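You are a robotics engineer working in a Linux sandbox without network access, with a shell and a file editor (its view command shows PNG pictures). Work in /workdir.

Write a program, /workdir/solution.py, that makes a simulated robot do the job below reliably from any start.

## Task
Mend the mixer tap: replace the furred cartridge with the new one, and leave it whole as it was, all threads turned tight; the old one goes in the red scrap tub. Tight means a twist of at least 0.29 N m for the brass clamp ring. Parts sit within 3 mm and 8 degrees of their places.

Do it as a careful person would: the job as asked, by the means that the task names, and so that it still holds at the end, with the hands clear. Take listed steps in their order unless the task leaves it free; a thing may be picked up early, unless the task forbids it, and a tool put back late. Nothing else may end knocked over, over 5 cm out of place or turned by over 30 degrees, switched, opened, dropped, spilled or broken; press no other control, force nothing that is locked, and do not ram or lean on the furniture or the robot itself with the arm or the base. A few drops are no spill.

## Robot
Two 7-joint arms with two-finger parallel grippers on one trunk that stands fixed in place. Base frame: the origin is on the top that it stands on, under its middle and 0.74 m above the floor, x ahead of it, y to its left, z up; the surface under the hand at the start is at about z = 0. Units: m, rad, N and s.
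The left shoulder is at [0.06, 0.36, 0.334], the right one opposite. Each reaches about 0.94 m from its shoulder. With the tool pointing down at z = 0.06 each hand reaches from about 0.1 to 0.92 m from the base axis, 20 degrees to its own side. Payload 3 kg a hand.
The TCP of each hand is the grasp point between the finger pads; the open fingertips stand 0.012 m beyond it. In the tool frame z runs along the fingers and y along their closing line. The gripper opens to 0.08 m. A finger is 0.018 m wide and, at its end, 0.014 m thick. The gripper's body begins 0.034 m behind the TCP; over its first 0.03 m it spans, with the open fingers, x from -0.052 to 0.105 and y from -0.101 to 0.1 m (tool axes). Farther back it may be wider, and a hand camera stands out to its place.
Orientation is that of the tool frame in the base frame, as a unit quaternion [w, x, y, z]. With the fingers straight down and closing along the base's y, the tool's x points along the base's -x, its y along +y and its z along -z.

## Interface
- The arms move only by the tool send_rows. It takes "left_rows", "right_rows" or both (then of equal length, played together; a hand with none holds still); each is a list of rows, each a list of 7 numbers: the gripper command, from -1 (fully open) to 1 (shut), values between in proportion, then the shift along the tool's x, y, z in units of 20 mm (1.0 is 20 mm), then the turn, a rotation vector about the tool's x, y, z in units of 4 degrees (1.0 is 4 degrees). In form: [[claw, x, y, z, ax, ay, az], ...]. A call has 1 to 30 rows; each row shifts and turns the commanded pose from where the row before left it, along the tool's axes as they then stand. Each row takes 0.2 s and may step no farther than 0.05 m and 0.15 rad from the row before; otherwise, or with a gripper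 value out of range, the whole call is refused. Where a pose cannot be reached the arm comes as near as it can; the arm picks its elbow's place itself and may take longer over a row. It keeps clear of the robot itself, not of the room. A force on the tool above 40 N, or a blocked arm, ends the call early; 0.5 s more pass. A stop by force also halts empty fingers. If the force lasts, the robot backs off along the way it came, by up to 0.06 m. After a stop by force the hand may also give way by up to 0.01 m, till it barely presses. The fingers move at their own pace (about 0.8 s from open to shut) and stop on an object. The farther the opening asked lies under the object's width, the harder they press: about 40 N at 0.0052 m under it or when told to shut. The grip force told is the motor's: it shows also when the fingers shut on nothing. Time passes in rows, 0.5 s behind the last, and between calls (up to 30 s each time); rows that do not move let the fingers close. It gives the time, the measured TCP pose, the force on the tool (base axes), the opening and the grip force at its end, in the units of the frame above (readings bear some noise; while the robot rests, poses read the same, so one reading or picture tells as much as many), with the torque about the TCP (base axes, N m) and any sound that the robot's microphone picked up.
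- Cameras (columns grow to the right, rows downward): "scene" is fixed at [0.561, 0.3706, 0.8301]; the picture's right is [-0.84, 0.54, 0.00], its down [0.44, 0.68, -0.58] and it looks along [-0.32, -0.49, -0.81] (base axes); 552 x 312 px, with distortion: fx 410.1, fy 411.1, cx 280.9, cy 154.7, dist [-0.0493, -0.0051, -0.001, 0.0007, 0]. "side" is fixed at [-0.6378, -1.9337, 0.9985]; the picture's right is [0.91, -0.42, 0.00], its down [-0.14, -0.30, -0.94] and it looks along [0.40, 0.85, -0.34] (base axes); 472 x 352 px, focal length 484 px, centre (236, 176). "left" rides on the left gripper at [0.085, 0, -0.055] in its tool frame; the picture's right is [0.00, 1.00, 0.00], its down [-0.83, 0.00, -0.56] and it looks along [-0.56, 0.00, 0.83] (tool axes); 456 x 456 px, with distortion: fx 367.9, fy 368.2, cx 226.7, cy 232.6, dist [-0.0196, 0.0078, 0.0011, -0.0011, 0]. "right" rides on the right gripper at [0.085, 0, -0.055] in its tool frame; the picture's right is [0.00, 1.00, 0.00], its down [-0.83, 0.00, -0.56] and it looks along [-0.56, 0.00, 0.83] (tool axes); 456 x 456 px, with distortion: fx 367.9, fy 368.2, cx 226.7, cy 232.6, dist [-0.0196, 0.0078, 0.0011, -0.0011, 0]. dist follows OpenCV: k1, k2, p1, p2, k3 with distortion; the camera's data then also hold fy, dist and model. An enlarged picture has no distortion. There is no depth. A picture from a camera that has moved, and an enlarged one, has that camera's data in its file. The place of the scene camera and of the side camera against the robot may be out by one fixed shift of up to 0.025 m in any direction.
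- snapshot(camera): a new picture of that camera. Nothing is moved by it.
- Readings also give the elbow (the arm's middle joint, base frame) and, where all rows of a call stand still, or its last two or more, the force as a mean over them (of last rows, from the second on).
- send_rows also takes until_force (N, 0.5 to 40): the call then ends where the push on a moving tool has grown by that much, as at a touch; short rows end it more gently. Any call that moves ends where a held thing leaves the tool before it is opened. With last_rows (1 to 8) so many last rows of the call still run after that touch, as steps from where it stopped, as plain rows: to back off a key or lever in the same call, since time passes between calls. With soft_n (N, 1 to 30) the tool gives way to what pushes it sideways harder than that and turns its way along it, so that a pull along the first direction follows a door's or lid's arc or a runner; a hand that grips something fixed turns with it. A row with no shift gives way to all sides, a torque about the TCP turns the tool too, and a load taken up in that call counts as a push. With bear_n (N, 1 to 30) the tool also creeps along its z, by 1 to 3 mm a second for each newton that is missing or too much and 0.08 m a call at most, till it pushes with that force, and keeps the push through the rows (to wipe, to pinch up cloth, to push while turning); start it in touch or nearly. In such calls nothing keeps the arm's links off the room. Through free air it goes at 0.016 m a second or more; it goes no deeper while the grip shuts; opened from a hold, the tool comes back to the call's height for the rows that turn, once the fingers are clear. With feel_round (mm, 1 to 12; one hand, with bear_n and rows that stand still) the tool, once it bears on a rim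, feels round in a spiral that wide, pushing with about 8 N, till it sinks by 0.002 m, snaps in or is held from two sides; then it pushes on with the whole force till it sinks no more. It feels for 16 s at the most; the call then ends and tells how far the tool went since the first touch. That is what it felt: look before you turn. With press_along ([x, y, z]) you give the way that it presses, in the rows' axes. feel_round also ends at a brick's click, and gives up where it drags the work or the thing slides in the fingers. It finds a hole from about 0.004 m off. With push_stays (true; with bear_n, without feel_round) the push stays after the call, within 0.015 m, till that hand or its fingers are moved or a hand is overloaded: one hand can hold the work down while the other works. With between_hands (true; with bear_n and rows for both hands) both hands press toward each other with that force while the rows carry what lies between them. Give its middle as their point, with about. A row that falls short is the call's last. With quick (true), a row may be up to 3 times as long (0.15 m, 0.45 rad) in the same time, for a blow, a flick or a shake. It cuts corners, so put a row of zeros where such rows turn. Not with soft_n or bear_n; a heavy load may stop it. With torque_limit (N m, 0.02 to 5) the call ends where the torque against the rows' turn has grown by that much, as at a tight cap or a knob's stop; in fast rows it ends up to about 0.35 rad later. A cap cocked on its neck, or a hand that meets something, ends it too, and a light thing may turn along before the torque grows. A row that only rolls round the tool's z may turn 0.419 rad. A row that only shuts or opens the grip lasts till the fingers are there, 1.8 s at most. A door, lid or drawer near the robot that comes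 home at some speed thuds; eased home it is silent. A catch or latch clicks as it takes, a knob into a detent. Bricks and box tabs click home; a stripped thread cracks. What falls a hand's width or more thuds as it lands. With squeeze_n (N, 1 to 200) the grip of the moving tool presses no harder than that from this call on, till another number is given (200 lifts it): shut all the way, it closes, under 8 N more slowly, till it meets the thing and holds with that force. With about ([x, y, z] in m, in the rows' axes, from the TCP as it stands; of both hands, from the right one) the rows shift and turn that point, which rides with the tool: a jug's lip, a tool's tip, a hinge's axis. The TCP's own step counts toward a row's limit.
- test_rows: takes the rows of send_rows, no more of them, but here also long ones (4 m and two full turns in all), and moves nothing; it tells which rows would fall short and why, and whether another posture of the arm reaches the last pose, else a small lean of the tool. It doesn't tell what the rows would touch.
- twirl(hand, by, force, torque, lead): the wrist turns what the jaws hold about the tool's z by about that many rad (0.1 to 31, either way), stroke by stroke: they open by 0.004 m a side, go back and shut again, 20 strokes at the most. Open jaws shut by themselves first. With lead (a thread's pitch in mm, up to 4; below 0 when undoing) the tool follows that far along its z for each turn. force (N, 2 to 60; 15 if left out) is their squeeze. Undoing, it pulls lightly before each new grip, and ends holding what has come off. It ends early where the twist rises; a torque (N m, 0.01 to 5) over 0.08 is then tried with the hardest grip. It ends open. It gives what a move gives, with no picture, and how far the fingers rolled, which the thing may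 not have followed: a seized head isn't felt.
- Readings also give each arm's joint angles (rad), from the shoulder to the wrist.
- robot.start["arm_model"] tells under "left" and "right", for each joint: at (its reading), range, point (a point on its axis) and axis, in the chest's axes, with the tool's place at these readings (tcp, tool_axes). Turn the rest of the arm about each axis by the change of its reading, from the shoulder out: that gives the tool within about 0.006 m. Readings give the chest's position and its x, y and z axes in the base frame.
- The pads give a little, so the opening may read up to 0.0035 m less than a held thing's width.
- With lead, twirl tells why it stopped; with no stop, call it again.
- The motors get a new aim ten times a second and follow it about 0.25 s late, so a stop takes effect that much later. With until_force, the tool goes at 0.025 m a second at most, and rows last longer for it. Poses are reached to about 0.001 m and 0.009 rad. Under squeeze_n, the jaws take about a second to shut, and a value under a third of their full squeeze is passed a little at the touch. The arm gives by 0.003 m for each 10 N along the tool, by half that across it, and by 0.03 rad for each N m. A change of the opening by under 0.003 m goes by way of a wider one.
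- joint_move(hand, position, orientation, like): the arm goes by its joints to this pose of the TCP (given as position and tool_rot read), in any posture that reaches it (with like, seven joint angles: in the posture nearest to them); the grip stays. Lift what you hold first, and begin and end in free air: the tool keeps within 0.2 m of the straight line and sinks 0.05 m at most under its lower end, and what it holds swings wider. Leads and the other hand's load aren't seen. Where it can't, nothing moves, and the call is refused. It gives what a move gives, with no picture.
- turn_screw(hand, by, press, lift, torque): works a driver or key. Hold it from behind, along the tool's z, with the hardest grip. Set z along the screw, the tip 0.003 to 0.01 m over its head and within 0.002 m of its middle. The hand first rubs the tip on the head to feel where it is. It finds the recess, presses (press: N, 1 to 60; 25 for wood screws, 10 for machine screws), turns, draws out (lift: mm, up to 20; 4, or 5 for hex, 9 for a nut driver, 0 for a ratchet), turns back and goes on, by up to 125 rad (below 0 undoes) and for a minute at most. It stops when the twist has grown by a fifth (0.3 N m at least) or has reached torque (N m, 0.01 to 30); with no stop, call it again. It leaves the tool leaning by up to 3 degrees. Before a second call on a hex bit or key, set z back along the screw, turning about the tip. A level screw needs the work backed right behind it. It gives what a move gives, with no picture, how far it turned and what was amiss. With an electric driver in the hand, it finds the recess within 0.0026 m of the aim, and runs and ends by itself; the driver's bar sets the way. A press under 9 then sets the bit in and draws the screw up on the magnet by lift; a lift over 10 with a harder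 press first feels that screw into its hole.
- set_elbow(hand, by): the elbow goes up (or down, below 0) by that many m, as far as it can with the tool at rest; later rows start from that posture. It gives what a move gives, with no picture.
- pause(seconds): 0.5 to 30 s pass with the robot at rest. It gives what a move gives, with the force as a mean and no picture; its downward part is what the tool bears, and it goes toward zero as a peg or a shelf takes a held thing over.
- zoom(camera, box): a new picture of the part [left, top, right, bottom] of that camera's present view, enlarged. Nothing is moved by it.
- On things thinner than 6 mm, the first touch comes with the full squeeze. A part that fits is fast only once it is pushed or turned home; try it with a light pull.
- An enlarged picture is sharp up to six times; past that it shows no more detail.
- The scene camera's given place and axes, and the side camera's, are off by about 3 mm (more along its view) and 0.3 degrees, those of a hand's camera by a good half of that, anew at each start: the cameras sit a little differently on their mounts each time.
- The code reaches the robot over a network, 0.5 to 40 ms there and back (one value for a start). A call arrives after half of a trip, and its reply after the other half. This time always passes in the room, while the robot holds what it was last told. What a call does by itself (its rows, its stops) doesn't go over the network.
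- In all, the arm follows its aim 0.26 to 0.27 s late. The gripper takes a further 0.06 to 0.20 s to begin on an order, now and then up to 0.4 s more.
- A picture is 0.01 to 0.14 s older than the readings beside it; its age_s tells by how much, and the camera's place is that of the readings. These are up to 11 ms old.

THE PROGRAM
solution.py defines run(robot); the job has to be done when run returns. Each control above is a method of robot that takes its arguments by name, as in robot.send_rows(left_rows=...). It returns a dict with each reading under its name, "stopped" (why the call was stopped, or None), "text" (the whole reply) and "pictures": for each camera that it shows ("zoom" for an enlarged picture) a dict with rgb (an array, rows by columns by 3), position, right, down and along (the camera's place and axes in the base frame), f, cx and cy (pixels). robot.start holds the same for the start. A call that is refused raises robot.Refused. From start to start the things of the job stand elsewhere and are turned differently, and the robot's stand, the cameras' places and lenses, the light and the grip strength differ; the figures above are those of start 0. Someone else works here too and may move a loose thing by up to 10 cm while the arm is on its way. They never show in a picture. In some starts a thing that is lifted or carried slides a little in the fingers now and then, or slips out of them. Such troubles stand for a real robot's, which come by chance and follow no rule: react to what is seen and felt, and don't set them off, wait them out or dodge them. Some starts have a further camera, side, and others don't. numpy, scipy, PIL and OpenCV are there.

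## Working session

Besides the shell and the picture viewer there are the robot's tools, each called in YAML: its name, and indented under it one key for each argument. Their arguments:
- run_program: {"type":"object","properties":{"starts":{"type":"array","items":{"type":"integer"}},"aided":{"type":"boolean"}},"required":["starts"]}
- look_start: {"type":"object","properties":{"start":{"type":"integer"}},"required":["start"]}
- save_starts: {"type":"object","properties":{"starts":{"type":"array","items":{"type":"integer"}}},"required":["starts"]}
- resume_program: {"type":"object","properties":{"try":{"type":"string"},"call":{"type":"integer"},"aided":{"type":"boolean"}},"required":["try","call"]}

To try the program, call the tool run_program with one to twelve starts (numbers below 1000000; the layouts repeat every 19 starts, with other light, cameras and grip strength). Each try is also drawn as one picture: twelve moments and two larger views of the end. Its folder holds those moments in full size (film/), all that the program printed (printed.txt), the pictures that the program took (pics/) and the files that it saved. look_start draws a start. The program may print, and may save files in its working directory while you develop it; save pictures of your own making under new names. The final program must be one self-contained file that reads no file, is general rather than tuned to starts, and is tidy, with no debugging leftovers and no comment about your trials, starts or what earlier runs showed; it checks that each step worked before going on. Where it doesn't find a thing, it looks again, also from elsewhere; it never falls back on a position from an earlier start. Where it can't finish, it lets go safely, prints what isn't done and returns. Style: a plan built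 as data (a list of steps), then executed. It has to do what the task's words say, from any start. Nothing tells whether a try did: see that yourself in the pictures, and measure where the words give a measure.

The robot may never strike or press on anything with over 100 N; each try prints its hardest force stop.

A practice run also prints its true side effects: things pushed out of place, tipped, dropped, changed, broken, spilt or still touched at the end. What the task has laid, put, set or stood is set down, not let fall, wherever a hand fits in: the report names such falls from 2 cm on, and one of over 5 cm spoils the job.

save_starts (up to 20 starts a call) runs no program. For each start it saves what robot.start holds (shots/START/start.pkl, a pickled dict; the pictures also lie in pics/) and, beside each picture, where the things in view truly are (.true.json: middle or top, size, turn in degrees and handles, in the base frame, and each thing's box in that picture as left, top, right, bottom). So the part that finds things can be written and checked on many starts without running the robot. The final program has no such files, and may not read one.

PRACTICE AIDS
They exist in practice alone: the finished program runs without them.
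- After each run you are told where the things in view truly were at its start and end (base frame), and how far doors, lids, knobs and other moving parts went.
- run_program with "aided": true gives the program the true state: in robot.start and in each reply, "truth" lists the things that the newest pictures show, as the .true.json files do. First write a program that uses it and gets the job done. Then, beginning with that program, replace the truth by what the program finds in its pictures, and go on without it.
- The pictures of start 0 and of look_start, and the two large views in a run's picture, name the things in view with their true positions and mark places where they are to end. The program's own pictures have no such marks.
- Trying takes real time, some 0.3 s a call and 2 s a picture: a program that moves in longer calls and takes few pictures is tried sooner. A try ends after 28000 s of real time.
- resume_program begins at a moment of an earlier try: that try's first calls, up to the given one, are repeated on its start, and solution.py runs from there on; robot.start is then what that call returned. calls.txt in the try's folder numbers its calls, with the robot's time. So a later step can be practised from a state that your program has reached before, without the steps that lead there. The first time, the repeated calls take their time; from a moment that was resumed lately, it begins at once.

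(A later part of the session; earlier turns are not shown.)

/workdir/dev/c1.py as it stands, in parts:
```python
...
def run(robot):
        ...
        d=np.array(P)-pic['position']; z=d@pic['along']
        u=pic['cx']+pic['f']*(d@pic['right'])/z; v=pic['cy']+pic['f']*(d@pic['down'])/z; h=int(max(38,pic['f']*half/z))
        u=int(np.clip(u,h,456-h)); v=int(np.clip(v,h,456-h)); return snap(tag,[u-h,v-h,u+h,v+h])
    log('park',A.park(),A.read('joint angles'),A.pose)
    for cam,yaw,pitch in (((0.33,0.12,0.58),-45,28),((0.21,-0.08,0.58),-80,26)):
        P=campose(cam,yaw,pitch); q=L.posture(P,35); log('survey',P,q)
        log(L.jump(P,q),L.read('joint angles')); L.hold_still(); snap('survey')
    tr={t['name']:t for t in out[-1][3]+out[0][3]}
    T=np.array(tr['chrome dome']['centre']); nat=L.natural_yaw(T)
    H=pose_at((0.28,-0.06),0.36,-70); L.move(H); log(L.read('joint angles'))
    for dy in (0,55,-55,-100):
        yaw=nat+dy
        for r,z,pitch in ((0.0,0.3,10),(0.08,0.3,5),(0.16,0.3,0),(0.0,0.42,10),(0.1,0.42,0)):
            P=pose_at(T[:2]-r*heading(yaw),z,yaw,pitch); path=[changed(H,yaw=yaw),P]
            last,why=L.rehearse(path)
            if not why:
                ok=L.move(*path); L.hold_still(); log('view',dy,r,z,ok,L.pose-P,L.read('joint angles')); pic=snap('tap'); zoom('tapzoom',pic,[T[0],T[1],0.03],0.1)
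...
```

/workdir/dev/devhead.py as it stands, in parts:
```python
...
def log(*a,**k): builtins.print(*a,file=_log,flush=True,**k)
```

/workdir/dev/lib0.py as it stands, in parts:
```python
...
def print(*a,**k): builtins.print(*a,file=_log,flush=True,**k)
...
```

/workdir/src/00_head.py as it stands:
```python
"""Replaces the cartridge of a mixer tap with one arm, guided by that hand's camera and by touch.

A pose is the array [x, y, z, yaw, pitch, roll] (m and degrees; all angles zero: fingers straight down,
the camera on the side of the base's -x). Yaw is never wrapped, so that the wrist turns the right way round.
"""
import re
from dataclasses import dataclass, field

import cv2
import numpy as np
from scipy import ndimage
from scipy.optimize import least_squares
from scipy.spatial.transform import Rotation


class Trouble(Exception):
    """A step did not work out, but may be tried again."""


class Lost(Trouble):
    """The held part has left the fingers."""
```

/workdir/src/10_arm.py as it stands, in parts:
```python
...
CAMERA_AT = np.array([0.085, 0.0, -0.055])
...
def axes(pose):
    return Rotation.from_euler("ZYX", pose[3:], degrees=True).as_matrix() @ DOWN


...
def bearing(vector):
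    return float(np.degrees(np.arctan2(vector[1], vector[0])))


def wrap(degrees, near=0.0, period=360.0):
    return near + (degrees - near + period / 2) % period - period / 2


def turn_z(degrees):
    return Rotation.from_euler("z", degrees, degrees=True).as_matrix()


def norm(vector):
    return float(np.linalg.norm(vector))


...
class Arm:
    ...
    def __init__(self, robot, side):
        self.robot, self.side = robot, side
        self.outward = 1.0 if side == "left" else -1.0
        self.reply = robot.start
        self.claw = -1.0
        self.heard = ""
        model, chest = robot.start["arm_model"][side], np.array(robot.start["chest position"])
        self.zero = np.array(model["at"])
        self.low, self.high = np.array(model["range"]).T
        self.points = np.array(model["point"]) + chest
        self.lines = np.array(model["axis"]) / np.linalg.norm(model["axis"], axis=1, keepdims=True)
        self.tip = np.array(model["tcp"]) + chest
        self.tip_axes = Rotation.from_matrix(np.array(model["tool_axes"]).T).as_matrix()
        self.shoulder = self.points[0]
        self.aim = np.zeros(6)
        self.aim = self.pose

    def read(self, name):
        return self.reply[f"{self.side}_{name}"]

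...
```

View /tmp/m.png

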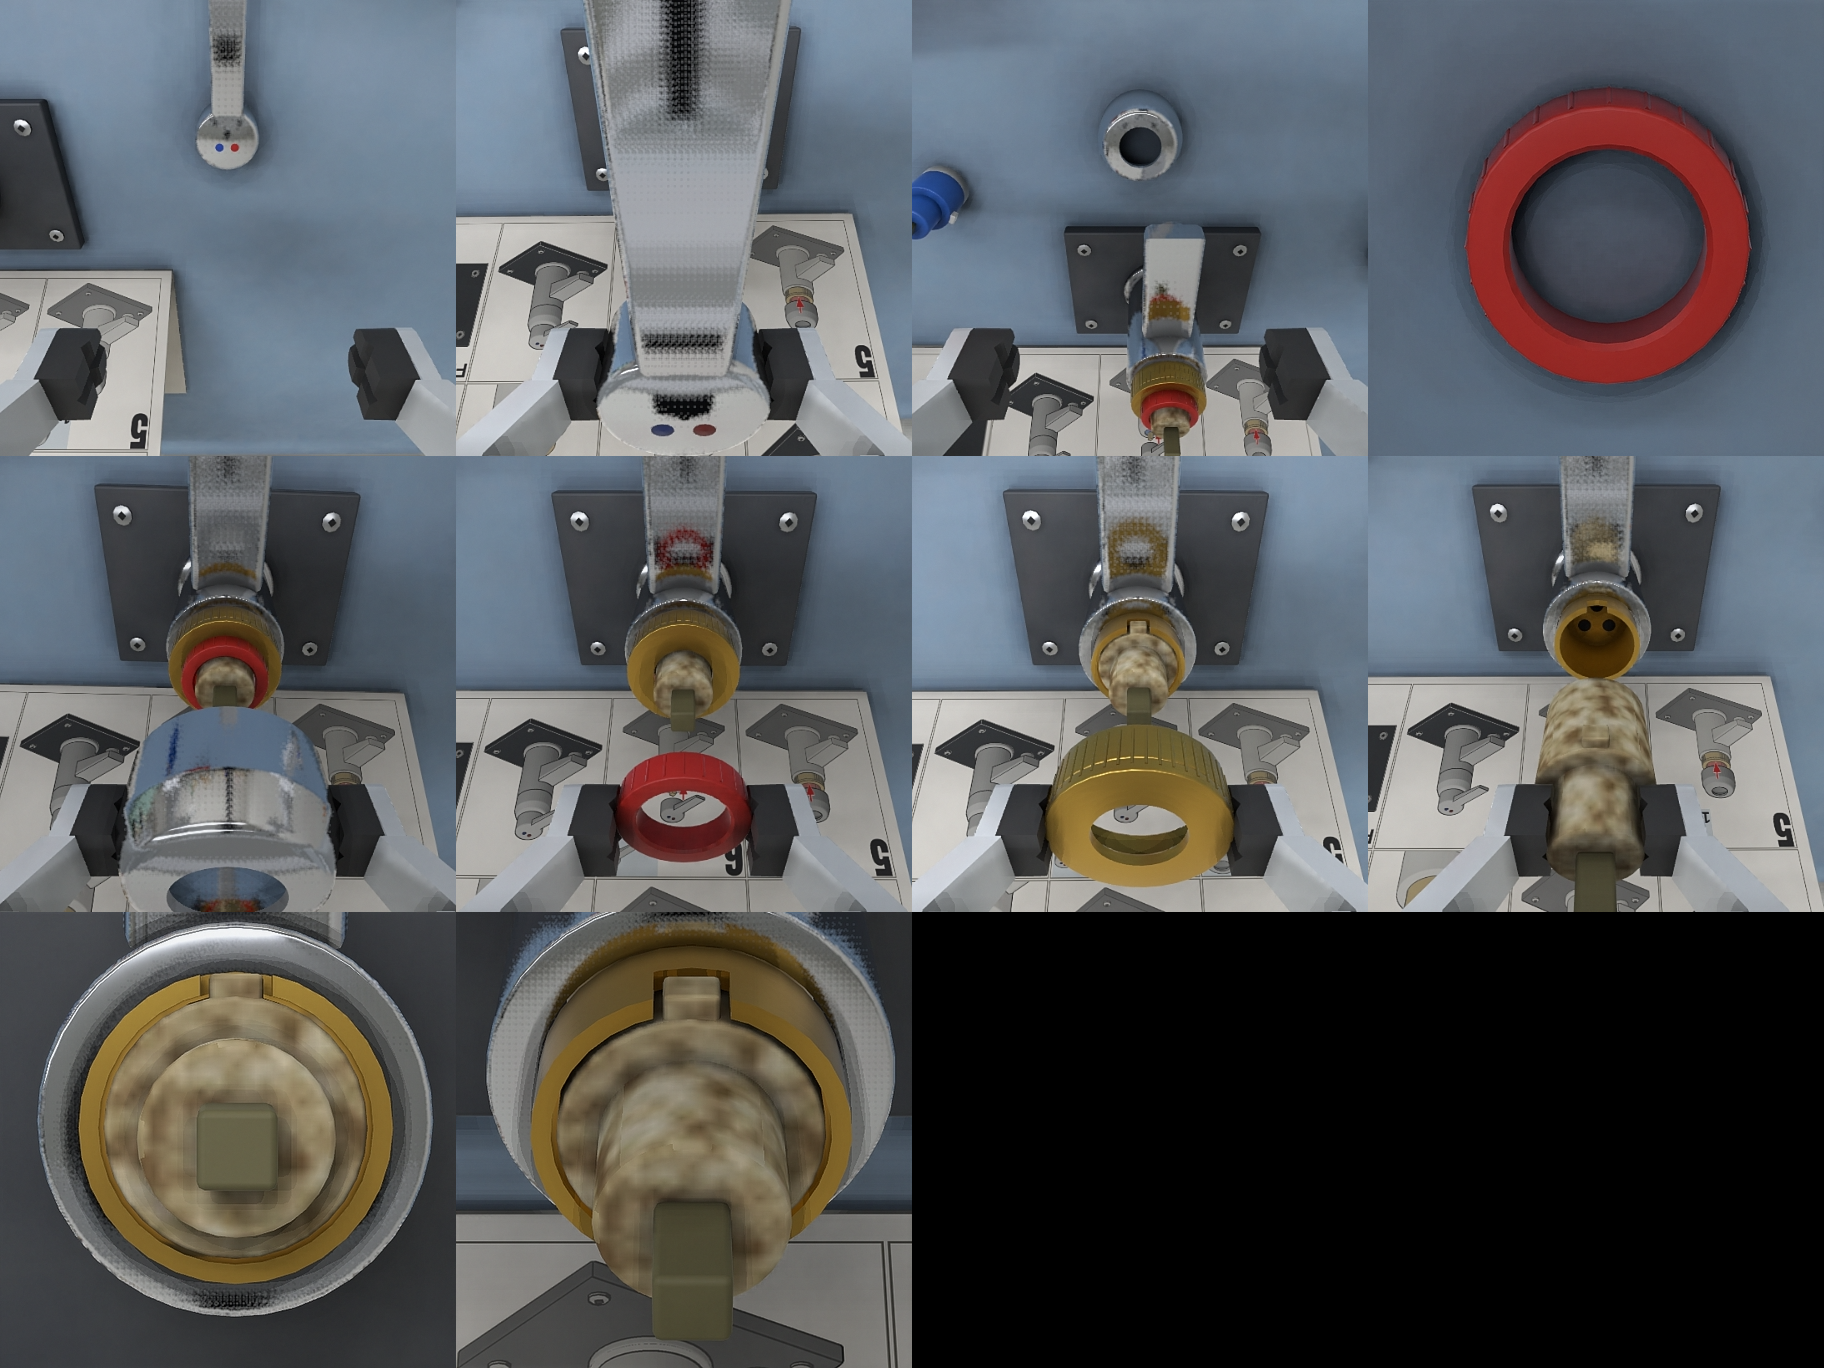

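```bash
cd /workdir && cat > src/20_view.py <<'E'
# ---------------------------------------------------------------- pictures

class View:
    """A picture with its camera's geometry. The mount is the camera's small shift (m) and turn (rad) on the hand."""

    def __init__(self, picture, mount=np.zeros(6)):
        self.picture = picture
        self.rgb = np.asarray(picture["rgb"], np.float32)
        self.focal = np.array([picture["f"], picture.get("fy") or picture["f"]])
        self.middle = np.array([picture["cx"], picture["cy"]])
        self.lens = np.zeros(5) if picture.get("dist") is None else np.array(picture["dist"], float)
        self.size = np.array(self.rgb.shape[1::-1])
        self.remount(mount)

    def remount(self, mount):
        given = np.column_stack([self.picture[name] for name in ("right", "down", "along")])
        self.eye = np.array(self.picture["position"]) + given @ mount[:3]
        self.axes = given @ Rotation.from_rotvec(mount[3:]).as_matrix()

    def project(self, points):
        local = (np.asarray(points) - self.eye) @ self.axes
        x, y = np.moveaxis(np.clip(local[..., :2] / np.maximum(local[..., 2:], 1e-3), -2, 2), -1, 0)
        k1, k2, p1, p2, k3 = self.lens
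        r2 = x * x + y * y
        swell = 1 + r2 * (k1 + r2 * (k2 + r2 * k3))
        bent = np.stack([x * swell + 2 * p1 * x * y + p2 * (r2 + 2 * x * x),
                         y * swell + 2 * p2 * x * y + p1 * (r2 + 2 * y * y)], axis=-1)
        return self.middle + self.focal * bent

    def on_level(self, pixels, z):
        """The points at height z that are seen at these pixels."""
        flat = (np.reshape(pixels, (-1, 1, 2)) - self.middle) / self.focal
        flat = cv2.undistortPoints(flat, np.eye(3), self.lens).reshape(-1, 2)
        rays = np.c_[flat, np.ones(len(flat))] @ self.axes.T
        return self.eye + rays * ((z - self.eye[2]) / np.minimum(rays[:, 2], -1e-3))[:, None]

    def shows(self, points, border=2):
        pixels = self.project(points)
        return np.all((pixels >= border) & (pixels <= self.size - 1 - border), axis=-1)

    def colours(self, points, image=None):
        return sample(self.rgb if image is None else image, self.project(points))

    def box_round(self, point, radius):
        """The square of the picture that holds a ball, for an enlargement."""
        half = np.clip(self.focal[0] * radius / max((point - self.eye) @ self.axes[:, 2], 0.02), 38, min(self.size) / 2)
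        centre = np.clip(self.project(point), half, self.size - half)
        return [int(round(v)) for v in (*(centre - half), *(centre + half))]


def sample(image, pixels):
    """The image's values at fractional pixels, for an array of pixels of any shape."""
    flat = np.asarray(pixels, np.float32).reshape(-1, 2)
    padded = np.resize(flat, (-(-len(flat) // 512), 512, 2))
    values = cv2.remap(image, padded, None, cv2.INTER_LINEAR, borderMode=cv2.BORDER_REPLICATE)
    return values.reshape(-1, *image.shape[2:])[:len(flat)].reshape(*np.shape(pixels)[:-1], *image.shape[2:])


def patch(centre, half, step):
    """A level square of points round a centre."""
    offsets = np.arange(-round(half / step), round(half / step) + 1) * step
    return np.asarray(centre) + np.stack(np.broadcast_arrays(offsets[:, None], offsets[None, :], 0.0), axis=-1)


def log_rgb(rgb):
    return np.moveaxis(np.log(np.maximum(rgb, 0) + 8), -1, 0)


def brightness(rgb):
    return log_rgb(rgb).mean(axis=0)


def redness(rgb):
    red, green, blue = log_rgb(rgb)
    return red - np.maximum(green, blue)


def blueness(rgb):
    red, green, blue = log_rgb(rgb)
    return blue - (red + green) / 2


def yellowness(rgb):
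    red, green, blue = log_rgb(rgb)
    return np.minimum(red, green) - blue


def tint(rgb):
    red, green, blue = log_rgb(rgb)
    return np.stack([red - green, blue - green], axis=-1)


E
cat > dev/ld.py <<'E'
import pickle,glob,os
def load(*names):
    src=''.join(open(f).read() for f in sorted(glob.glob('/workdir/src/*.py')))
    g={'__name__':'sol'}; import sys,types
    m=types.ModuleType('sol'); sys.modules['sol']=m; exec(compile(src,'sol','exec'),m.__dict__); return m.__dict__
def d14(s): return pickle.load(open(f'/workdir/runs/014_start{s}/data.pkl','rb'))
S14=(0,1,2,4,5,11,12,17)
E
cat > /tmp/a.py <<'E'
import sys; sys.path.insert(0,'dev'); from ld import *; globals().update(load())
np.set_printoptions(precision=4,suppress=True,linewidth=160)
from PIL import Image
rows=[]
for s in S14:
    d=d14(s); tr={t['name']:t for x in d for t in x[3]}
    T=np.array(tr['chrome dome']['centre']); yaw=tr['mixer lever']['yaw']-90
    row=[]
    for tag,pic,pose,_ in d:
        if tag!='tapzoom': continue
        v=View(pic); g=patch([0,0,0.008],0.08,0.0007)@turn_z(yaw).T+[T[0],T[1],0]
        im=v.colours(g)*v.shows(g)[...,None]
        row.append(im)
    while len(row)<4: row.append(0*row[0])
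    rows.append(np.hstack(row))
    # pixel convention
    a,b=View(d[2][1]),View(d[3][1]); g=patch([T[0],T[1],0.0],0.05,0.0005)
    sh,_=cv2.phaseCorrelate(brightness(a.colours(g)).astype(np.float32),brightness(b.colours(g)).astype(np.float32),cv2.createHanningWindow(g.shape[:2],cv2.CV_32F))
    p=np.array([T[0],T[1],0.]); print(s,T,yaw,a.project(p+[sh[1]*0.0005,sh[0]*0.0005,0])-a.project(p), b.focal[0]/a.focal[0])
Image.fromarray(np.hstack([np.vstack(rows[:4]),np.vstack(rows[4:])]).astype(np.uint8)).save('/tmp/m.png')
E
python3 /tmp/a.py
```

```text
0 [0.34 0.   0.12] -180.0 [0.0921 0.2087] 2.115520521880946
1 [ 0.06 -0.2   0.12] 0.0 [0.2183 0.3492] 2.115520521880946
2 [ 0.01 -0.15  0.12] 0.0 [0.0686 0.1751] 2.135362870345203
4 [ 0.01 -0.2   0.12] 0.0 [0.1941 0.4432] 2.115520521880946
5 [0.34 0.1  0.12] -180.0 [0.38   0.0493] 2.115520521880946
11 [ 0.01 -0.15  0.12] 0.0 [-0.0261  0.1633] 2.115520521880946
12 [0.34 0.   0.12] -180.0 [0.1551 0.2578] 2.0962217994020116
17 [0.29 0.15 0.12] -180.0 [0.0973 0.288 ] 2.0962217994020116
```

View /tmp/m.png

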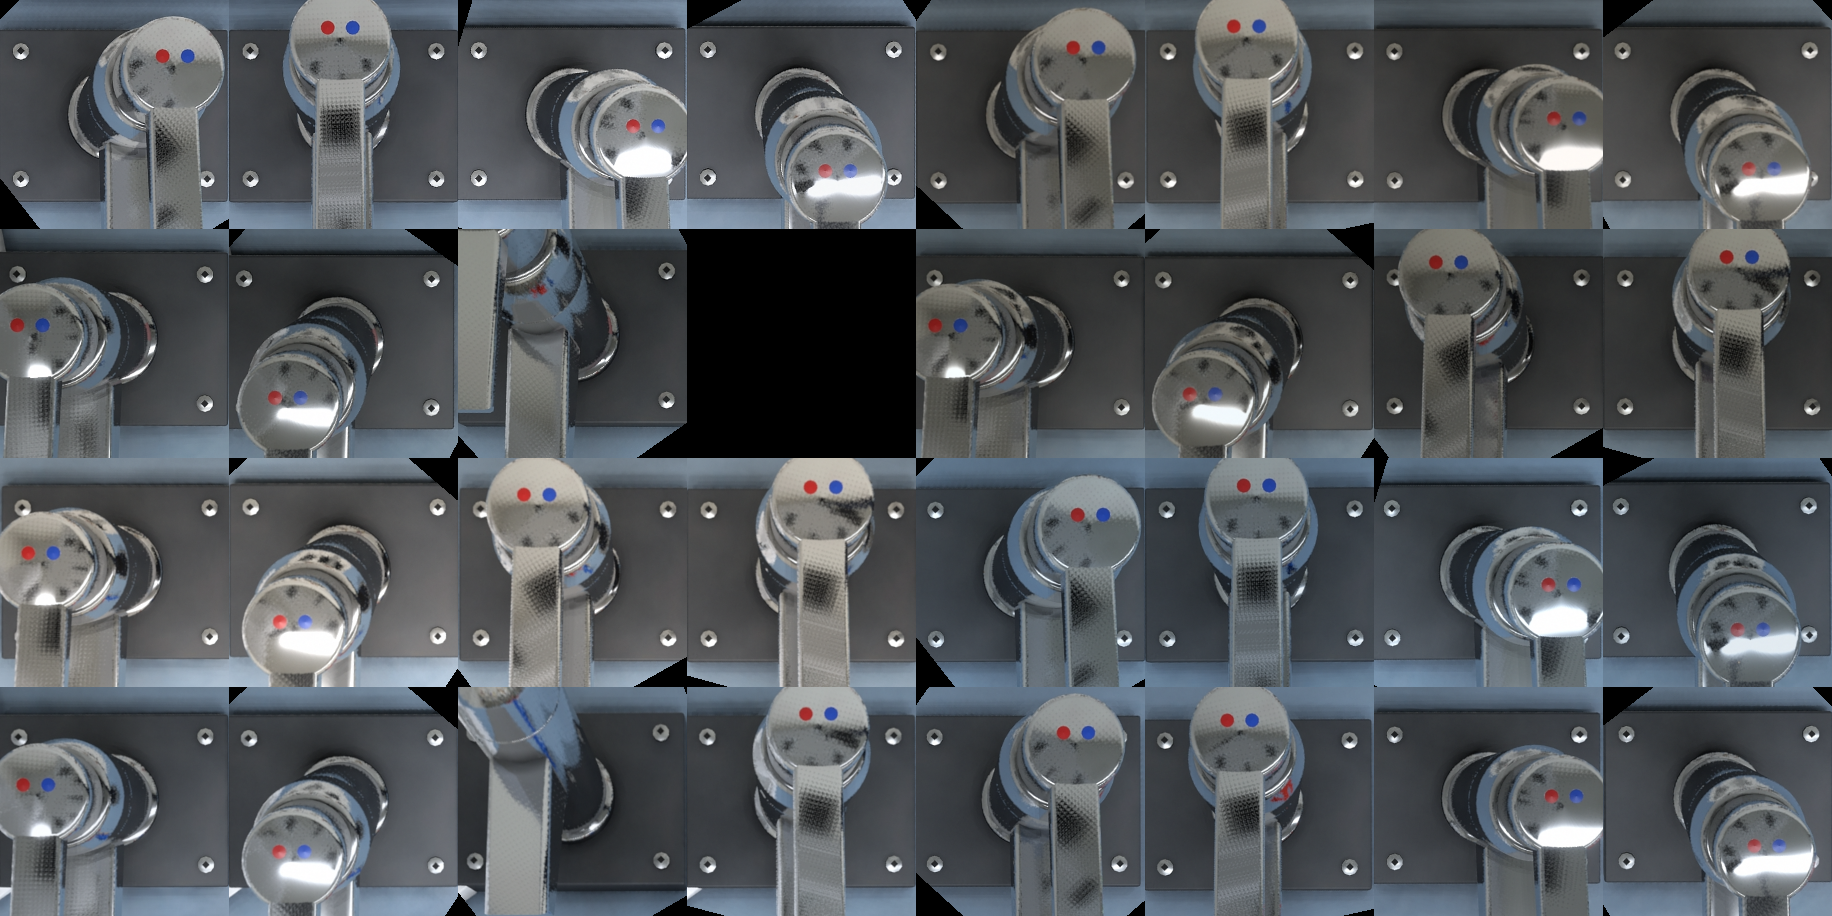

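```bash
cd /workdir && sed -i 's|self.middle = np.array(\[picture\["cx"\], picture\["cy"\]\])|self.middle = np.array([picture["cx"], picture["cy"]]) - 0.5|' src/20_view.py && python3 /tmp/a.py && cat > src/30_tap.py <<'E'
# ---------------------------------------------------------------- finding the tap

SCREWS = np.array([[x, y, 0.009] for x in (-0.045, 0.045) for y in (-0.065, 0.065)])
DOTS = np.array([[-0.004, -0.005, 0.1625], [-0.004, 0.005, 0.1625]])


def placed(points, spot):
    """Points of a thing in the base frame, for the thing's spot [x, y, z, yaw]."""
    return np.asarray(points) @ turn_z(spot[3]).T + spot[:3]


def blob(image, radius):
    """How much each place stands out from its surroundings, for a blob of that radius (pixels)."""
    image = image.astype(np.float32)
    return cv2.GaussianBlur(image, (0, 0), 0.55 * radius) - cv2.GaussianBlur(image, (0, 0), 1.6 * radius)


def peaks(score, least, spacing, count):
    found = np.argwhere((score == ndimage.maximum_filter(score, spacing)) & (score > least))
    return found[np.argsort(-score[tuple(found.T)])[:count]]


def find_plate(view):
    """The likeliest spot of the tap's dark plate with its bright screws, up to a half turn, and its score."""
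    step = 0.0015
    grid = patch(view.on_level(view.middle, SCREWS[0, 2])[0], 0.5, step)
    light = brightness(view.colours(grid)).astype(np.float32)
    darkness = np.median(light[view.shows(grid)]) - cv2.medianBlur(np.uint8(light * 40), 15) / 40
    heads = grid[tuple(peaks(blob(light, 0.004 / step) * (darkness > 0.2) * view.shows(grid), 0.1, 7, 60).T)]
    plate = np.array([[x, y, 0.006] for x in np.linspace(-0.055, 0.055, 9) for y in np.linspace(-0.075, 0.075, 11)])
    rim = np.array([[x, y, 0.0] for x in (-0.04, 0, 0.04) for y in (-0.095, 0.095)])
    best = (0.0, None)
    for first, second in permutations(heads, 2):
        for a, b in ((0, 1), (0, 2), (1, 3), (0, 3), (1, 2)):
            if abs(norm(second - first) - norm(SCREWS[b] - SCREWS[a])) < 0.004:
                yaw = bearing(second - first) - bearing(SCREWS[b] - SCREWS[a])
                spot = np.r_[(first + second) / 2 - turn_z(yaw) @ (SCREWS[a] + SCREWS[b]) / 2, yaw]
                misses = np.linalg.norm(placed(SCREWS, spot)[:, None] - heads, axis=-1).min(axis=1)
                inside = view.colours(placed(plate, spot))
                shade = np.percentile(brightness(inside), 30)
                plain = (abs(brightness(inside) - shade) < 0.17) & (np.linalg.norm(tint(inside), axis=-1) < 0.22)
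                edged = np.mean(brightness(view.colours(placed(rim, spot))) > shade + 0.25)
                score = np.sum(misses < 0.004) + 4 * plain.mean() + 2 * edged
                best = max(best, (score, spot), key=lambda entry: entry[0])
    return best


def centroid(grid, weights):
    return np.tensordot(weights, grid, 2) / weights.sum()


def find_screw(view, near, reach):
    """The middle of the dark recess in a bright screw head, or None."""
    step = 0.0002
    grid = patch(near, reach + 0.005, step)
    light = brightness(view.colours(grid)).astype(np.float32)
    radius = np.linalg.norm(patch((0, 0, 0), 0.006, step), axis=-1)
    model = np.select([radius < 0.002, radius < 0.005], [0.0, 1.0], 0.3).astype(np.float32)
    match = cv2.matchTemplate(light, model, cv2.TM_CCOEFF_NORMED)
    middle = grid[tuple(np.array(np.unravel_index(match.argmax(), match.shape)) + len(model) // 2)]
    if match.max() < 0.55 or not view.shows(middle, 14):
        return None
    radius = np.linalg.norm(grid - middle, axis=-1)
    level = (light[radius < 0.001].mean() + np.percentile(light[(radius > 0.003) & (radius < 0.004)], 25)) / 2
    weights = np.clip((level - light) / 0.2 + 0.5, 0, 1) * (radius < 0.003)
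    return centroid(grid, weights) if weights.sum() > 20 else None


def find_dots(view, near, reach):
    """The red and the blue dot on a lever's hub, or None."""
    step = max(0.0002, reach / 200)
    grid = patch(near, reach + 0.008, step)
    rgb = view.colours(grid)
    marks = (redness(rgb), blueness(rgb))
    scores = [blob(mark, 0.0026 / step) * view.shows(grid, 6) for mark in marks]
    reds, blues = (map(tuple, peaks(score, 0.07, int(0.004 / step), 8)) for score in scores)
    pairs = [(scores[0][red] * scores[1][blue], red, blue) for red, blue in product(reds, blues)
             if abs(norm(grid[red] - grid[blue]) - norm(DOTS[1] - DOTS[0])) < 0.0016]
    if not pairs:
        return None
    dots = []
    for mark, index in zip(marks, max(pairs)[1:]):
        radius = np.linalg.norm(grid - grid[index], axis=-1)
        inner, outer = np.median(mark[radius < 0.0015]), np.median(mark[(radius > 0.0036) & (radius < 0.005)])
        if inner - outer < 0.12:
            return None
        dots.append(centroid(grid, np.clip((mark - outer) / (inner - outer) * 5 - 1.5, 0, 1) * (radius < 0.004)))
    return np.array(dots)


E
sed -i 's/^import re$/import re/; s/^from dataclasses import dataclass, field$/from dataclasses import dataclass, field\nfrom itertools import permutations, product/' src/00_head.py
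cat > /tmp/a.py <<'E'
import sys,time; sys.path.insert(0,'dev'); from ld import *; globals().update(load())
np.set_printoptions(precision=4,suppress=True,linewidth=160)
obs={}
for s in S14:
    d=d14(s); tr={t['name']:t for x in d for t in x[3]}
    T=np.array(tr['chrome dome']['centre']); yaw=tr['mixer lever']['yaw']-90; spot=np.r_[T[:2],0,yaw]
    o=[]
    for tag,pic,pose,_ in d:
        if tag in('survey',):
            t=time.time(); sc,sp=find_plate(View(pic)); print(s,tag,round(sc,2),None if sp is None else np.r_[(sp-spot)[:2],wrap(sp[3]-yaw,0,180)],round(time.time()-t,2), find_dots(View(pic),placed(DOTS,spot).mean(0),0.02) is not None)
        if tag!='tapzoom': continue
        v=View(pic); n=''
        for k,p in enumerate(placed(SCREWS,spot)):
            q=find_screw(v,p,0.005)
            if q is not None: o.append((pic,k,v.project(q))); n+=str(k)
        q=find_dots(v,placed(DOTS,spot).mean(0),0.01)
        if q is not None: o+=[(pic,4+k,v.project(q[k])) for k in (0,1)]; n+='D'
        print('   ',n,end='')
    print(); obs[s]=(spot,o)
views={id(p):View(p) for s in obs for p,_,_ in obs[s][1]}
def res(x,pr=False):
    a,b,h,dx,dy,dh=x[:6]; out=[]
    M=np.array([[i*a,j*b,h] for i in(-1,1) for j in(-1,1)]+[[dx,-dy,dh],[dx,dy,dh]])
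    for n,s in enumerate(obs):
        m=x[6+9*n:12+9*n]; sp=obs[s][0]+np.r_[x[12+9*n:14+9*n],0,x[14+9*n]]; r=[]
        for p,k,uv in obs[s][1]:
            v=views[id(p)]; v.remount(m); r+=list(v.project(placed(M[k],sp))-uv)
        out+=list(np.array(r)/0.4)+list(m/np.array([.0015,.0015,.002,.003,.003,.003]))
        if pr: print(s,m[:3]*1e3,np.degrees(m[3:]),x[12+9*n:14+9*n]*1e3,round(x[14+9*n],2),'rms',np.sqrt(np.mean(np.square(r))).round(2),np.abs(r).max().round(2))
    return np.array(out)
x0=np.r_[0.045,0.065,0.009,-0.004,0.005,0.1625,np.zeros(9*len(obs))]
f=least_squares(res,x0,loss='soft_l1',x_scale='jac'); print(f.x[:6]*1e3); res(f.x,True)
E
python3 /tmp/a.py
```

```text
0 [0.34 0.   0.12] -180.0 [-0.3039  0.0291] 2.115520521880946
1 [ 0.06 -0.2   0.12] 0.0 [0.0283 0.1234] 2.115520521880946
2 [ 0.01 -0.15  0.12] 0.0 [-0.0075  0.2704] 2.135362870345203
4 [ 0.01 -0.2   0.12] 0.0 [-0.2731  0.1336] 2.115520521880946
5 [0.34 0.1  0.12] -180.0 [-0.2361  0.199 ] 2.115520521880946
11 [ 0.01 -0.15  0.12] 0.0 [-0.1292 -0.0096] 2.115520521880946
12 [0.34 0.   0.12] -180.0 [-0.0544  0.0178] 2.0962217994020116
17 [0.29 0.15 0.12] -180.0 [-0.1996  0.0893] 2.0962217994020116
0 survey 7.74 [-0.0041  0.0005  0.    ] 0.51 True
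0 survey 8.1 [-0.0029  0.0017  0.9878] 0.47 True
    023D    0123D    012D    0123D
1 survey 6.41 [ -0.1144   0.1541 -62.5924] 0.41 False
1 survey 7.74 [-0.0025 -0.0017  0.    ] 0.49 True
    013D    013D    D
2 survey 6.71 [ 0.3283 -0.1563 35.3112] 0.36 False
2 survey 8.1 [0.0007 0.0014 0.    ] 0.48 True
    013D    013D    123D    0123D
4 survey 6.14 [  0.3632  -0.0977 -12.3194] 0.37 False
4 survey 7.82 [ 0.0015 -0.0023  0.8551] 0.51 True
    013D    013D    123    0123D
5 survey 8.3 [-0.0041 -0.0014  0.07  ] 0.48 True
5 survey 6.3 [ 0.2142 -0.4573 18.5456] 0.42 True
    023D    0123D    012D    012D
11 survey 6.1 [-0.0646  0.111  42.1844] 0.45 False
11 survey 8.06 [-0.0003 -0.0006  0.    ] 0.46 True
    013D    013D    123D    0123D
12 survey 7.74 [-0.0038 -0.0018  0.971 ] 0.51 True
12 survey 8.14 [-0.0033  0.0033  0.971 ] 0.56 True
    023D    0123D    012D    0123D
17 survey 8.26 [-0.0035  0.0022  0.2432] 0.57 True
17 survey 6.18 [ 0.2472 -0.4851 53.3929] 0.45 False
    023D    0123D    012D    012D
[ 44.0351  64.0991  16.3201  -3.873    5.0076 165.1383]
0 [-0.1491  1.9595 -0.7586] [0.0047 0.0057 0.0146] [0.2631 0.1045] 0.0 rms 0.33 0.75
1 [ 2.2933 -0.27    1.7698] [ 0.1437  0.1476 -0.302 ] [-0.2093 -0.366 ] 0.27 rms 0.16 0.29
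2 [0.6792 1.2804 1.9454] [-0.0623 -0.0329 -0.0214] [0.0731 0.157 ] -0.0 rms 0.29 0.84
4 [ 0.401   0.9866 -0.5308] [ 0.0462 -0.1913  0.3395] [-0.3942 -0.5409] -0.15 rms 0.36 1.1
5 [0.2264 0.7859 1.4525] [-0.1003  0.0766  0.0024] [ 0.125  -0.3826] 0.18 rms 0.39 0.73
11 [-0.2402  0.6393  0.861 ] [0.137  0.1257 0.0647] [ 0.135  -0.4027] -0.09 rms 0.26 0.62
12 [-0.4605  1.1701  3.2871] [-0.1024  0.186   0.0565] [0.5828 0.0805] 0.26 rms 0.17 0.35
17 [-2.0128  2.5907 -2.7756] [-0.0961 -0.0387 -0.0328] [ 0.3995 -0.1046] 0.09 rms 0.32 1.05
```

```bash
cd /workdir && sed -i 's/^SCREWS = .*/SCREWS = np.array([[x, y, 0.016] for x in (-0.044, 0.044) for y in (-0.064, 0.064)])/; s/^DOTS = .*/DOTS = np.array([[-0.004, -0.005, 0.165], [-0.004, 0.005, 0.165]])/' src/30_tap.py && cat > /tmp/a.py <<'E'
import sys,time; sys.path.insert(0,'dev'); from ld import *; globals().update(load())
np.set_printoptions(precision=3,suppress=True,linewidth=160)
obs={}
for s in S14:
    d=d14(s); tr={t['name']:t for x in d for t in x[3]}
    T=np.array(tr['chrome dome']['centre']); yaw=tr['mixer lever']['yaw']-90; spot=np.r_[T[:2],0,yaw]
    o=[]
    for tag,pic,pose,_ in d:
        if tag not in ('tap','tapzoom'): continue
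        v=View(pic); n=''
        for k,p in enumerate(placed(SCREWS,spot)):
            q=find_screw(v,p,0.005)
            if q is not None: o.append((pic,k,v.project(q),tag)); n+=str(k)
        q=find_dots(v,placed(DOTS,spot).mean(0),0.01)
        if q is not None: o+=[(pic,4+k,v.project(q[k]),tag) for k in (0,1)]; n+='D'
        if tag=='tap' and s<2: print(pic['position']-pose[:3]-axes(pose)@CAMERA_AT, pic['age_s'],pic['f'])
    obs[s]=(spot,o)
# convention
D=[]
for s in obs:
    o=obs[s][1]
    for p,k,uv,tag in o:
        if tag=='tap':
            for p2,k2,uv2,tag2 in o:
                if tag2=='tapzoom' and k2==k and np.allclose(p['position'],p2['position'],atol=0.002):
                    D.append(View(p).project(View(p2).on_level(uv2,0.1))[0]-uv)
D=np.array(D); print('zoom minus snap px',np.median(D,0),D.std(0),len(D))
views={id(p):View(p) for s in obs for p,_,_,_ in obs[s][1]}
def res(x,pr=False,fix=True):
    a,b,h,dx,dy,dh=x[:6]; out=[]
    M=np.array([[i*a,j*b,h] for i in(-1,1) for j in(-1,1)]+[[dx,-dy,dh],[dx,dy,dh]])
    for n,s in enumerate(obs):
        m=x[6+6*n:12+6*n]; sp=obs[s][0]; r=[]; last=None
        for p,k,uv,tag in obs[s][1]:
            if tag!='tapzoom': continue
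            v=views[id(p)]; v.remount(m); e=v.project(placed(M[k],sp))-uv; r+=list(e)
            if pr and s in(0,4):
                if last!=id(p): print()
                print(k,e.round(1),end=' '); last=id(p)
        out+=list(np.array(r)/0.4)+list(m/np.array([.0015,.0015,.002,.003,.003,.003]))
        if pr: print('\n'*(s in (0,4)),s,m[:3]*1e3,np.degrees(m[3:]),'rms',np.sqrt(np.mean(np.square(r))).round(2),np.abs(r).max().round(2))
    return np.array(out)
x0=np.r_[0.044,0.064,0.016,-0.004,0.005,0.165,np.zeros(6*len(obs))]
f=least_squares(res,x0,loss='soft_l1',x_scale='jac'); print(f.x[:6]*1e3); res(f.x,True)
E
python3 /tmp/a.py
```

```text
[-0.     0.     0.001] 0.031 367.9
[-0.    -0.     0.001] 0.023 367.9
[-0.     0.     0.001] 0.041 367.9
[0.    0.    0.001] 0.054 367.9
[-0.    -0.     0.002] 0.047 367.9
[-0.    -0.     0.001] 0.041 367.9
[-0.     0.     0.001] 0.025 367.9
zoom minus snap px [-0.029  0.002] [0.197 0.172] 140
[ 43.965  63.931  17.523  -4.089   5.001 165.746]

0 [0.  0.1] 2 [-0.2  0. ] 3 [-0.2  0.1] 4 [0.4 0.6] 5 [0.5 0.6] 
0 [-0.2 -0.8] 1 [-0.2 -0.8] 2 [-0.2 -1. ] 3 [-0.1 -1. ] 4 [-0.3 -0.7] 5 [-0.3 -0.7] 
0 [ 0.  -0.2] 1 [-0.  0.] 2 [-0.1  0. ] 4 [-0.4 -0.3] 5 [-0.2 -0.4] 
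0 [0.3 0.7] 1 [0.2 0.6] 2 [0.5 0.6] 3 [0.2 0.5] 4 [0.3 0.6] 5 [0.2 0.4] 
 0 [ 0.002  2.118 -1.056] [-0.029 -0.037 -0.004] rms 0.45 1.05
 1 [ 2.557 -0.507  1.099] [0.073 0.083 0.016] rms 0.37 0.86
 2 [0.339 1.489 1.543] [-0.098  0.032 -0.025] rms 0.53 1.08

0 [ 1.5 -1.3] 1 [ 1.2 -1.1] 3 [ 1.2 -1.7] 4 [ 0.1 -1.6] 5 [ 0.  -1.7] 
0 [2.  0.4] 1 [1.3 0.5] 3 [1.6 0. ] 4 [0.6 0.1] 5 [0.3 0.2] 
1 [-0.1  0.3] 2 [-0.4 -0.4] 3 [-0.8  0.2] 
0 [-1.  -0.1] 1 [-0.6  0.5] 2 [-1.8 -0.1] 3 [-1.3  0.3] 4 [-1.9  0.4] 5 [-1.9  0.4] 
 4 [ 0.862  1.008 -1.123] [ 0.02  -0.275  0.289] rms 1.04 2.02
 5 [0.292 0.526 0.699] [-0.173  0.069  0.063] rms 0.77 1.72
 11 [-0.762  0.476  0.134] [0.064 0.177 0.004] rms 0.84 1.83
 12 [-0.356  1.493  3.512] [-0.071  0.093  0.201] rms 0.85 1.92
 17 [-1.782  2.703 -2.943] [-0.095 -0.105 -0.013] rms 0.59 1.21
```

```bash
cd /workdir && cat > /tmp/b.py <<'E'
import sys,time; sys.path.insert(0,'dev'); from ld import *; globals().update(load())
np.set_printoptions(precision=2,suppress=True,linewidth=160)
for s in (0,4,12):
    for tag,pic,pose,_ in d14(s):
        v=View(pic); R=axes(pose).T@v.axes
        print(s,tag.ljust(12),axes(pose).T@(pic['position']-pose[:3])*1e3,Rotation.from_matrix(R).as_euler('YXZ',degrees=True),pic['age_s'])
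E
python3 /tmp/b.py; cat runs/014_start4/calls.txt | head -24 | cut -c1-150
```

```text
0 survey       [ 85.61  -0.15 -55.93] [-34.23  -0.02  89.9 ] 0.052
0 survey       [ 85.95   0.14 -55.84] [-34.25   0.01  89.91] 0.044
0 tap          [ 85.33  -0.17 -55.9 ] [-34.25   0.02  89.94] 0.031
0 tapzoom      [ 85.31  -0.17 -55.8 ] [-34.25   0.02  89.94] 0.048
0 tap          [ 85.26  -0.11 -56.37] [-34.18  -0.03  90.07] 0.023
0 tapzoom      [ 85.26  -0.11 -56.37] [-34.18  -0.03  90.07] 0.03
0 tap          [ 85.23  -0.08 -55.94] [-34.17  -0.02  89.95] 0.041
0 tapzoom      [ 85.23  -0.08 -55.94] [-34.17  -0.02  89.94] 0.054
0 tap          [ 85.56  -0.04 -56.07] [-34.23   0.08  89.99] 0.054
0 tapzoom      [ 85.6   -0.13 -56.06] [-34.23   0.08  89.99] 0.037
0 cart         [ 85.14   0.05 -55.96] [-34.24   0.05  90.  ] 0.032
0 cartzoom     [ 85.14   0.05 -55.96] [-34.24   0.05  90.  ] 0.048
0 cartlow      [ 85.05  -0.3  -56.26] [-34.25   0.05  89.97] 0.048
0 cartlowzoom  [ 85.05  -0.3  -56.26] [-34.25   0.05  89.97] 0.041
4 survey       [ 85.5   -0.2  -55.91] [-34.24   0.09  89.88] 0.03
4 survey       [ 85.73  -0.34 -56.09] [-34.3   -0.01  89.96] 0.028
4 tap          [ 85.28  -0.16 -56.16] [-34.33   0.08  89.95] 0.018
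4 tapzoom      [ 85.28  -0.16 -56.16] [-34.33   0.08  89.95] 0.015
4 tap          [ 85.54   0.1  -55.87] [-34.3    0.07  89.95] 0.034
4 tapzoom      [ 85.54   0.1  -55.87] [-34.3    0.07  89.95] 0.021
4 tap          [ 85.07  -0.17 -55.96] [-34.36  -0.13  89.98] 0.026
4 tapzoom      [ 85.07  -0.17 -55.96] [-34.36  -0.13  89.98] 0.026
4 tap          [ 85.35  -0.03 -56.  ] [-34.27  -0.1   90.  ] 0.014
4 tapzoom      [ 85.35  -0.03 -56.  ] [-34.27  -0.1   90.  ] 0.024
4 cart         [ 84.98  -0.38 -56.14] [-34.27  -0.11  89.95] 0.024
4 cartzoom     [ 84.98  -0.38 -56.14] [-34.27  -0.11  89.95] 0.044
4 cartlow      [ 84.96  -0.18 -56.14] [-34.26  -0.12  89.97] 0.043
4 cartlowzoom  [ 84.96  -0.18 -56.14] [-34.26  -0.12  89.97] 0.02
12 survey       [ 85.69   0.1  -55.51] [-34.37  -0.04  89.94] 0.024
12 survey       [ 85.15   0.17 -55.86] [-34.2   -0.01  90.  ] 0.036
12 tap          [ 85.1   -0.08 -55.76] [-34.3   -0.11  90.04] 0.023
12 tapzoom      [ 85.1   -0.08 -55.76] [-34.3   -0.11  90.04] 0.05
12 tap          [ 85.06  -0.26 -56.2 ] [-34.19  -0.05  89.9 ] 0.052
12 tapzoom      [ 85.06  -0.26 -56.2 ] [-34.19  -0.05  89.9 ] 0.035
12 tap          [ 85.37   0.06 -56.06] [-34.19  -0.13  90.07] 0.036
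12 tapzoom      [ 85.37   0.06 -56.06] [-34.19  -0.13  90.07] 0.039
12 tap          [ 85.21   0.08 -55.95] [-34.19  -0.07  89.97] 0.032
12 tapzoom      [ 85.21   0.08 -55.95] [-34.19  -0.07  89.97] 0.049
12 cart         [ 84.91  -0.12 -56.06] [-34.2   -0.08  89.93] 0.027
12 cartzoom     [ 84.81  -0.15 -56.06] [-34.2   -0.08  89.93] 0.034
12 cartlow      [ 84.78  -0.05 -56.16] [-34.18  -0.07  89.93] 0.023
12 cartlowzoom  [ 84.78  -0.05 -56.16] [-34.18  -0.07  89.93] 0.026
1 2.2 s joint_move
2 6.0 s joint_move
3 6.9 s send_rows
4 6.9 s snapshot
5 9.8 s joint_move
6 10.7 s send_rows
7 10.7 s snapshot
8 12.2 s send_rows
9 12.2 s test_rows
10 15.3 s send_rows
11 16.3 s send_rows
12 16.3 s snapshot
13 16.3 s zoom
14 18.6 s send_rows
15 18.7 s test_rows
16 23.4 s send_rows
17 25.1 s send_rows
18 25.1 s snapshot
19 25.1 s zoom
20 27.4 s send_rows
21 27.4 s test_rows
22 27.4 s test_rows
23 27.4 s test_rows
24 32.0 s send_rows
```

```bash
cd /workdir && cat > /tmp/b.py <<'E'
import sys,time; sys.path.insert(0,'dev'); from ld import *; globals().update(load())
from PIL import Image
ims=[]
for s in (0,1,2,5,11,17):
    for tag,pic,pose,_ in d14(s)[:2]:
        v=View(pic); t=tint(cv2.GaussianBlur(v.rgb,(0,0),1.0)); g=patch((0.22,0,0),0.12,0.01); ref=np.median(tint(v.colours(g))[v.shows(g)],axis=0)
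        d=np.linalg.norm(t-ref,axis=-1); print(s,ref.round(2),end=' ')
        ims.append(cv2.resize(np.clip(d/0.2,0,1)*255,(228,228),interpolation=cv2.INTER_AREA))
a=np.vstack([np.hstack(ims[:6]),np.hstack(ims[6:])]).astype(np.uint8)
a=cv2.applyColorMap(a,cv2.COLORMAP_JET)[...,::-1]
f=np.array(Image.open('start0/pics/000_scene.png').convert('RGB')); g=np.array(Image.open('runs/014_start4/pics/000_scene.png').convert('RGB'))
b=np.zeros((f.shape[0],a.shape[1],3),np.uint8); b[:,:f.shape[1]]=f; b[:g.shape[0],600:600+g.shape[1]]=g[:f.shape[0]]
Image.fromarray(np.vstack([a,b])).save('/tmp/m.png')
E
python3 /tmp/b.py; ls runs/013_start0/film
```

```text
0 [-0.12  0.12] 0 [-0.13  0.12] 1 [-0.15  0.12] 1 [-0.14  0.11] 2 [-0.1   0.09] 2 [-0.09  0.08] 5 [-0.1   0.07] 5 [-0.1   0.08] 11 [-0.12  0.08] 11 [-0.11  0.08] 17 [-0.14  0.14] 17 [-0.14  0.14] 00_357s.png
01_428s.png
02_428s.png
03_477s.png
04_502s.png
05_502s.png
06_529s.png
07_529s.png
08_557s.png
09_586s.png
10_586s.png
11_606s.png
```

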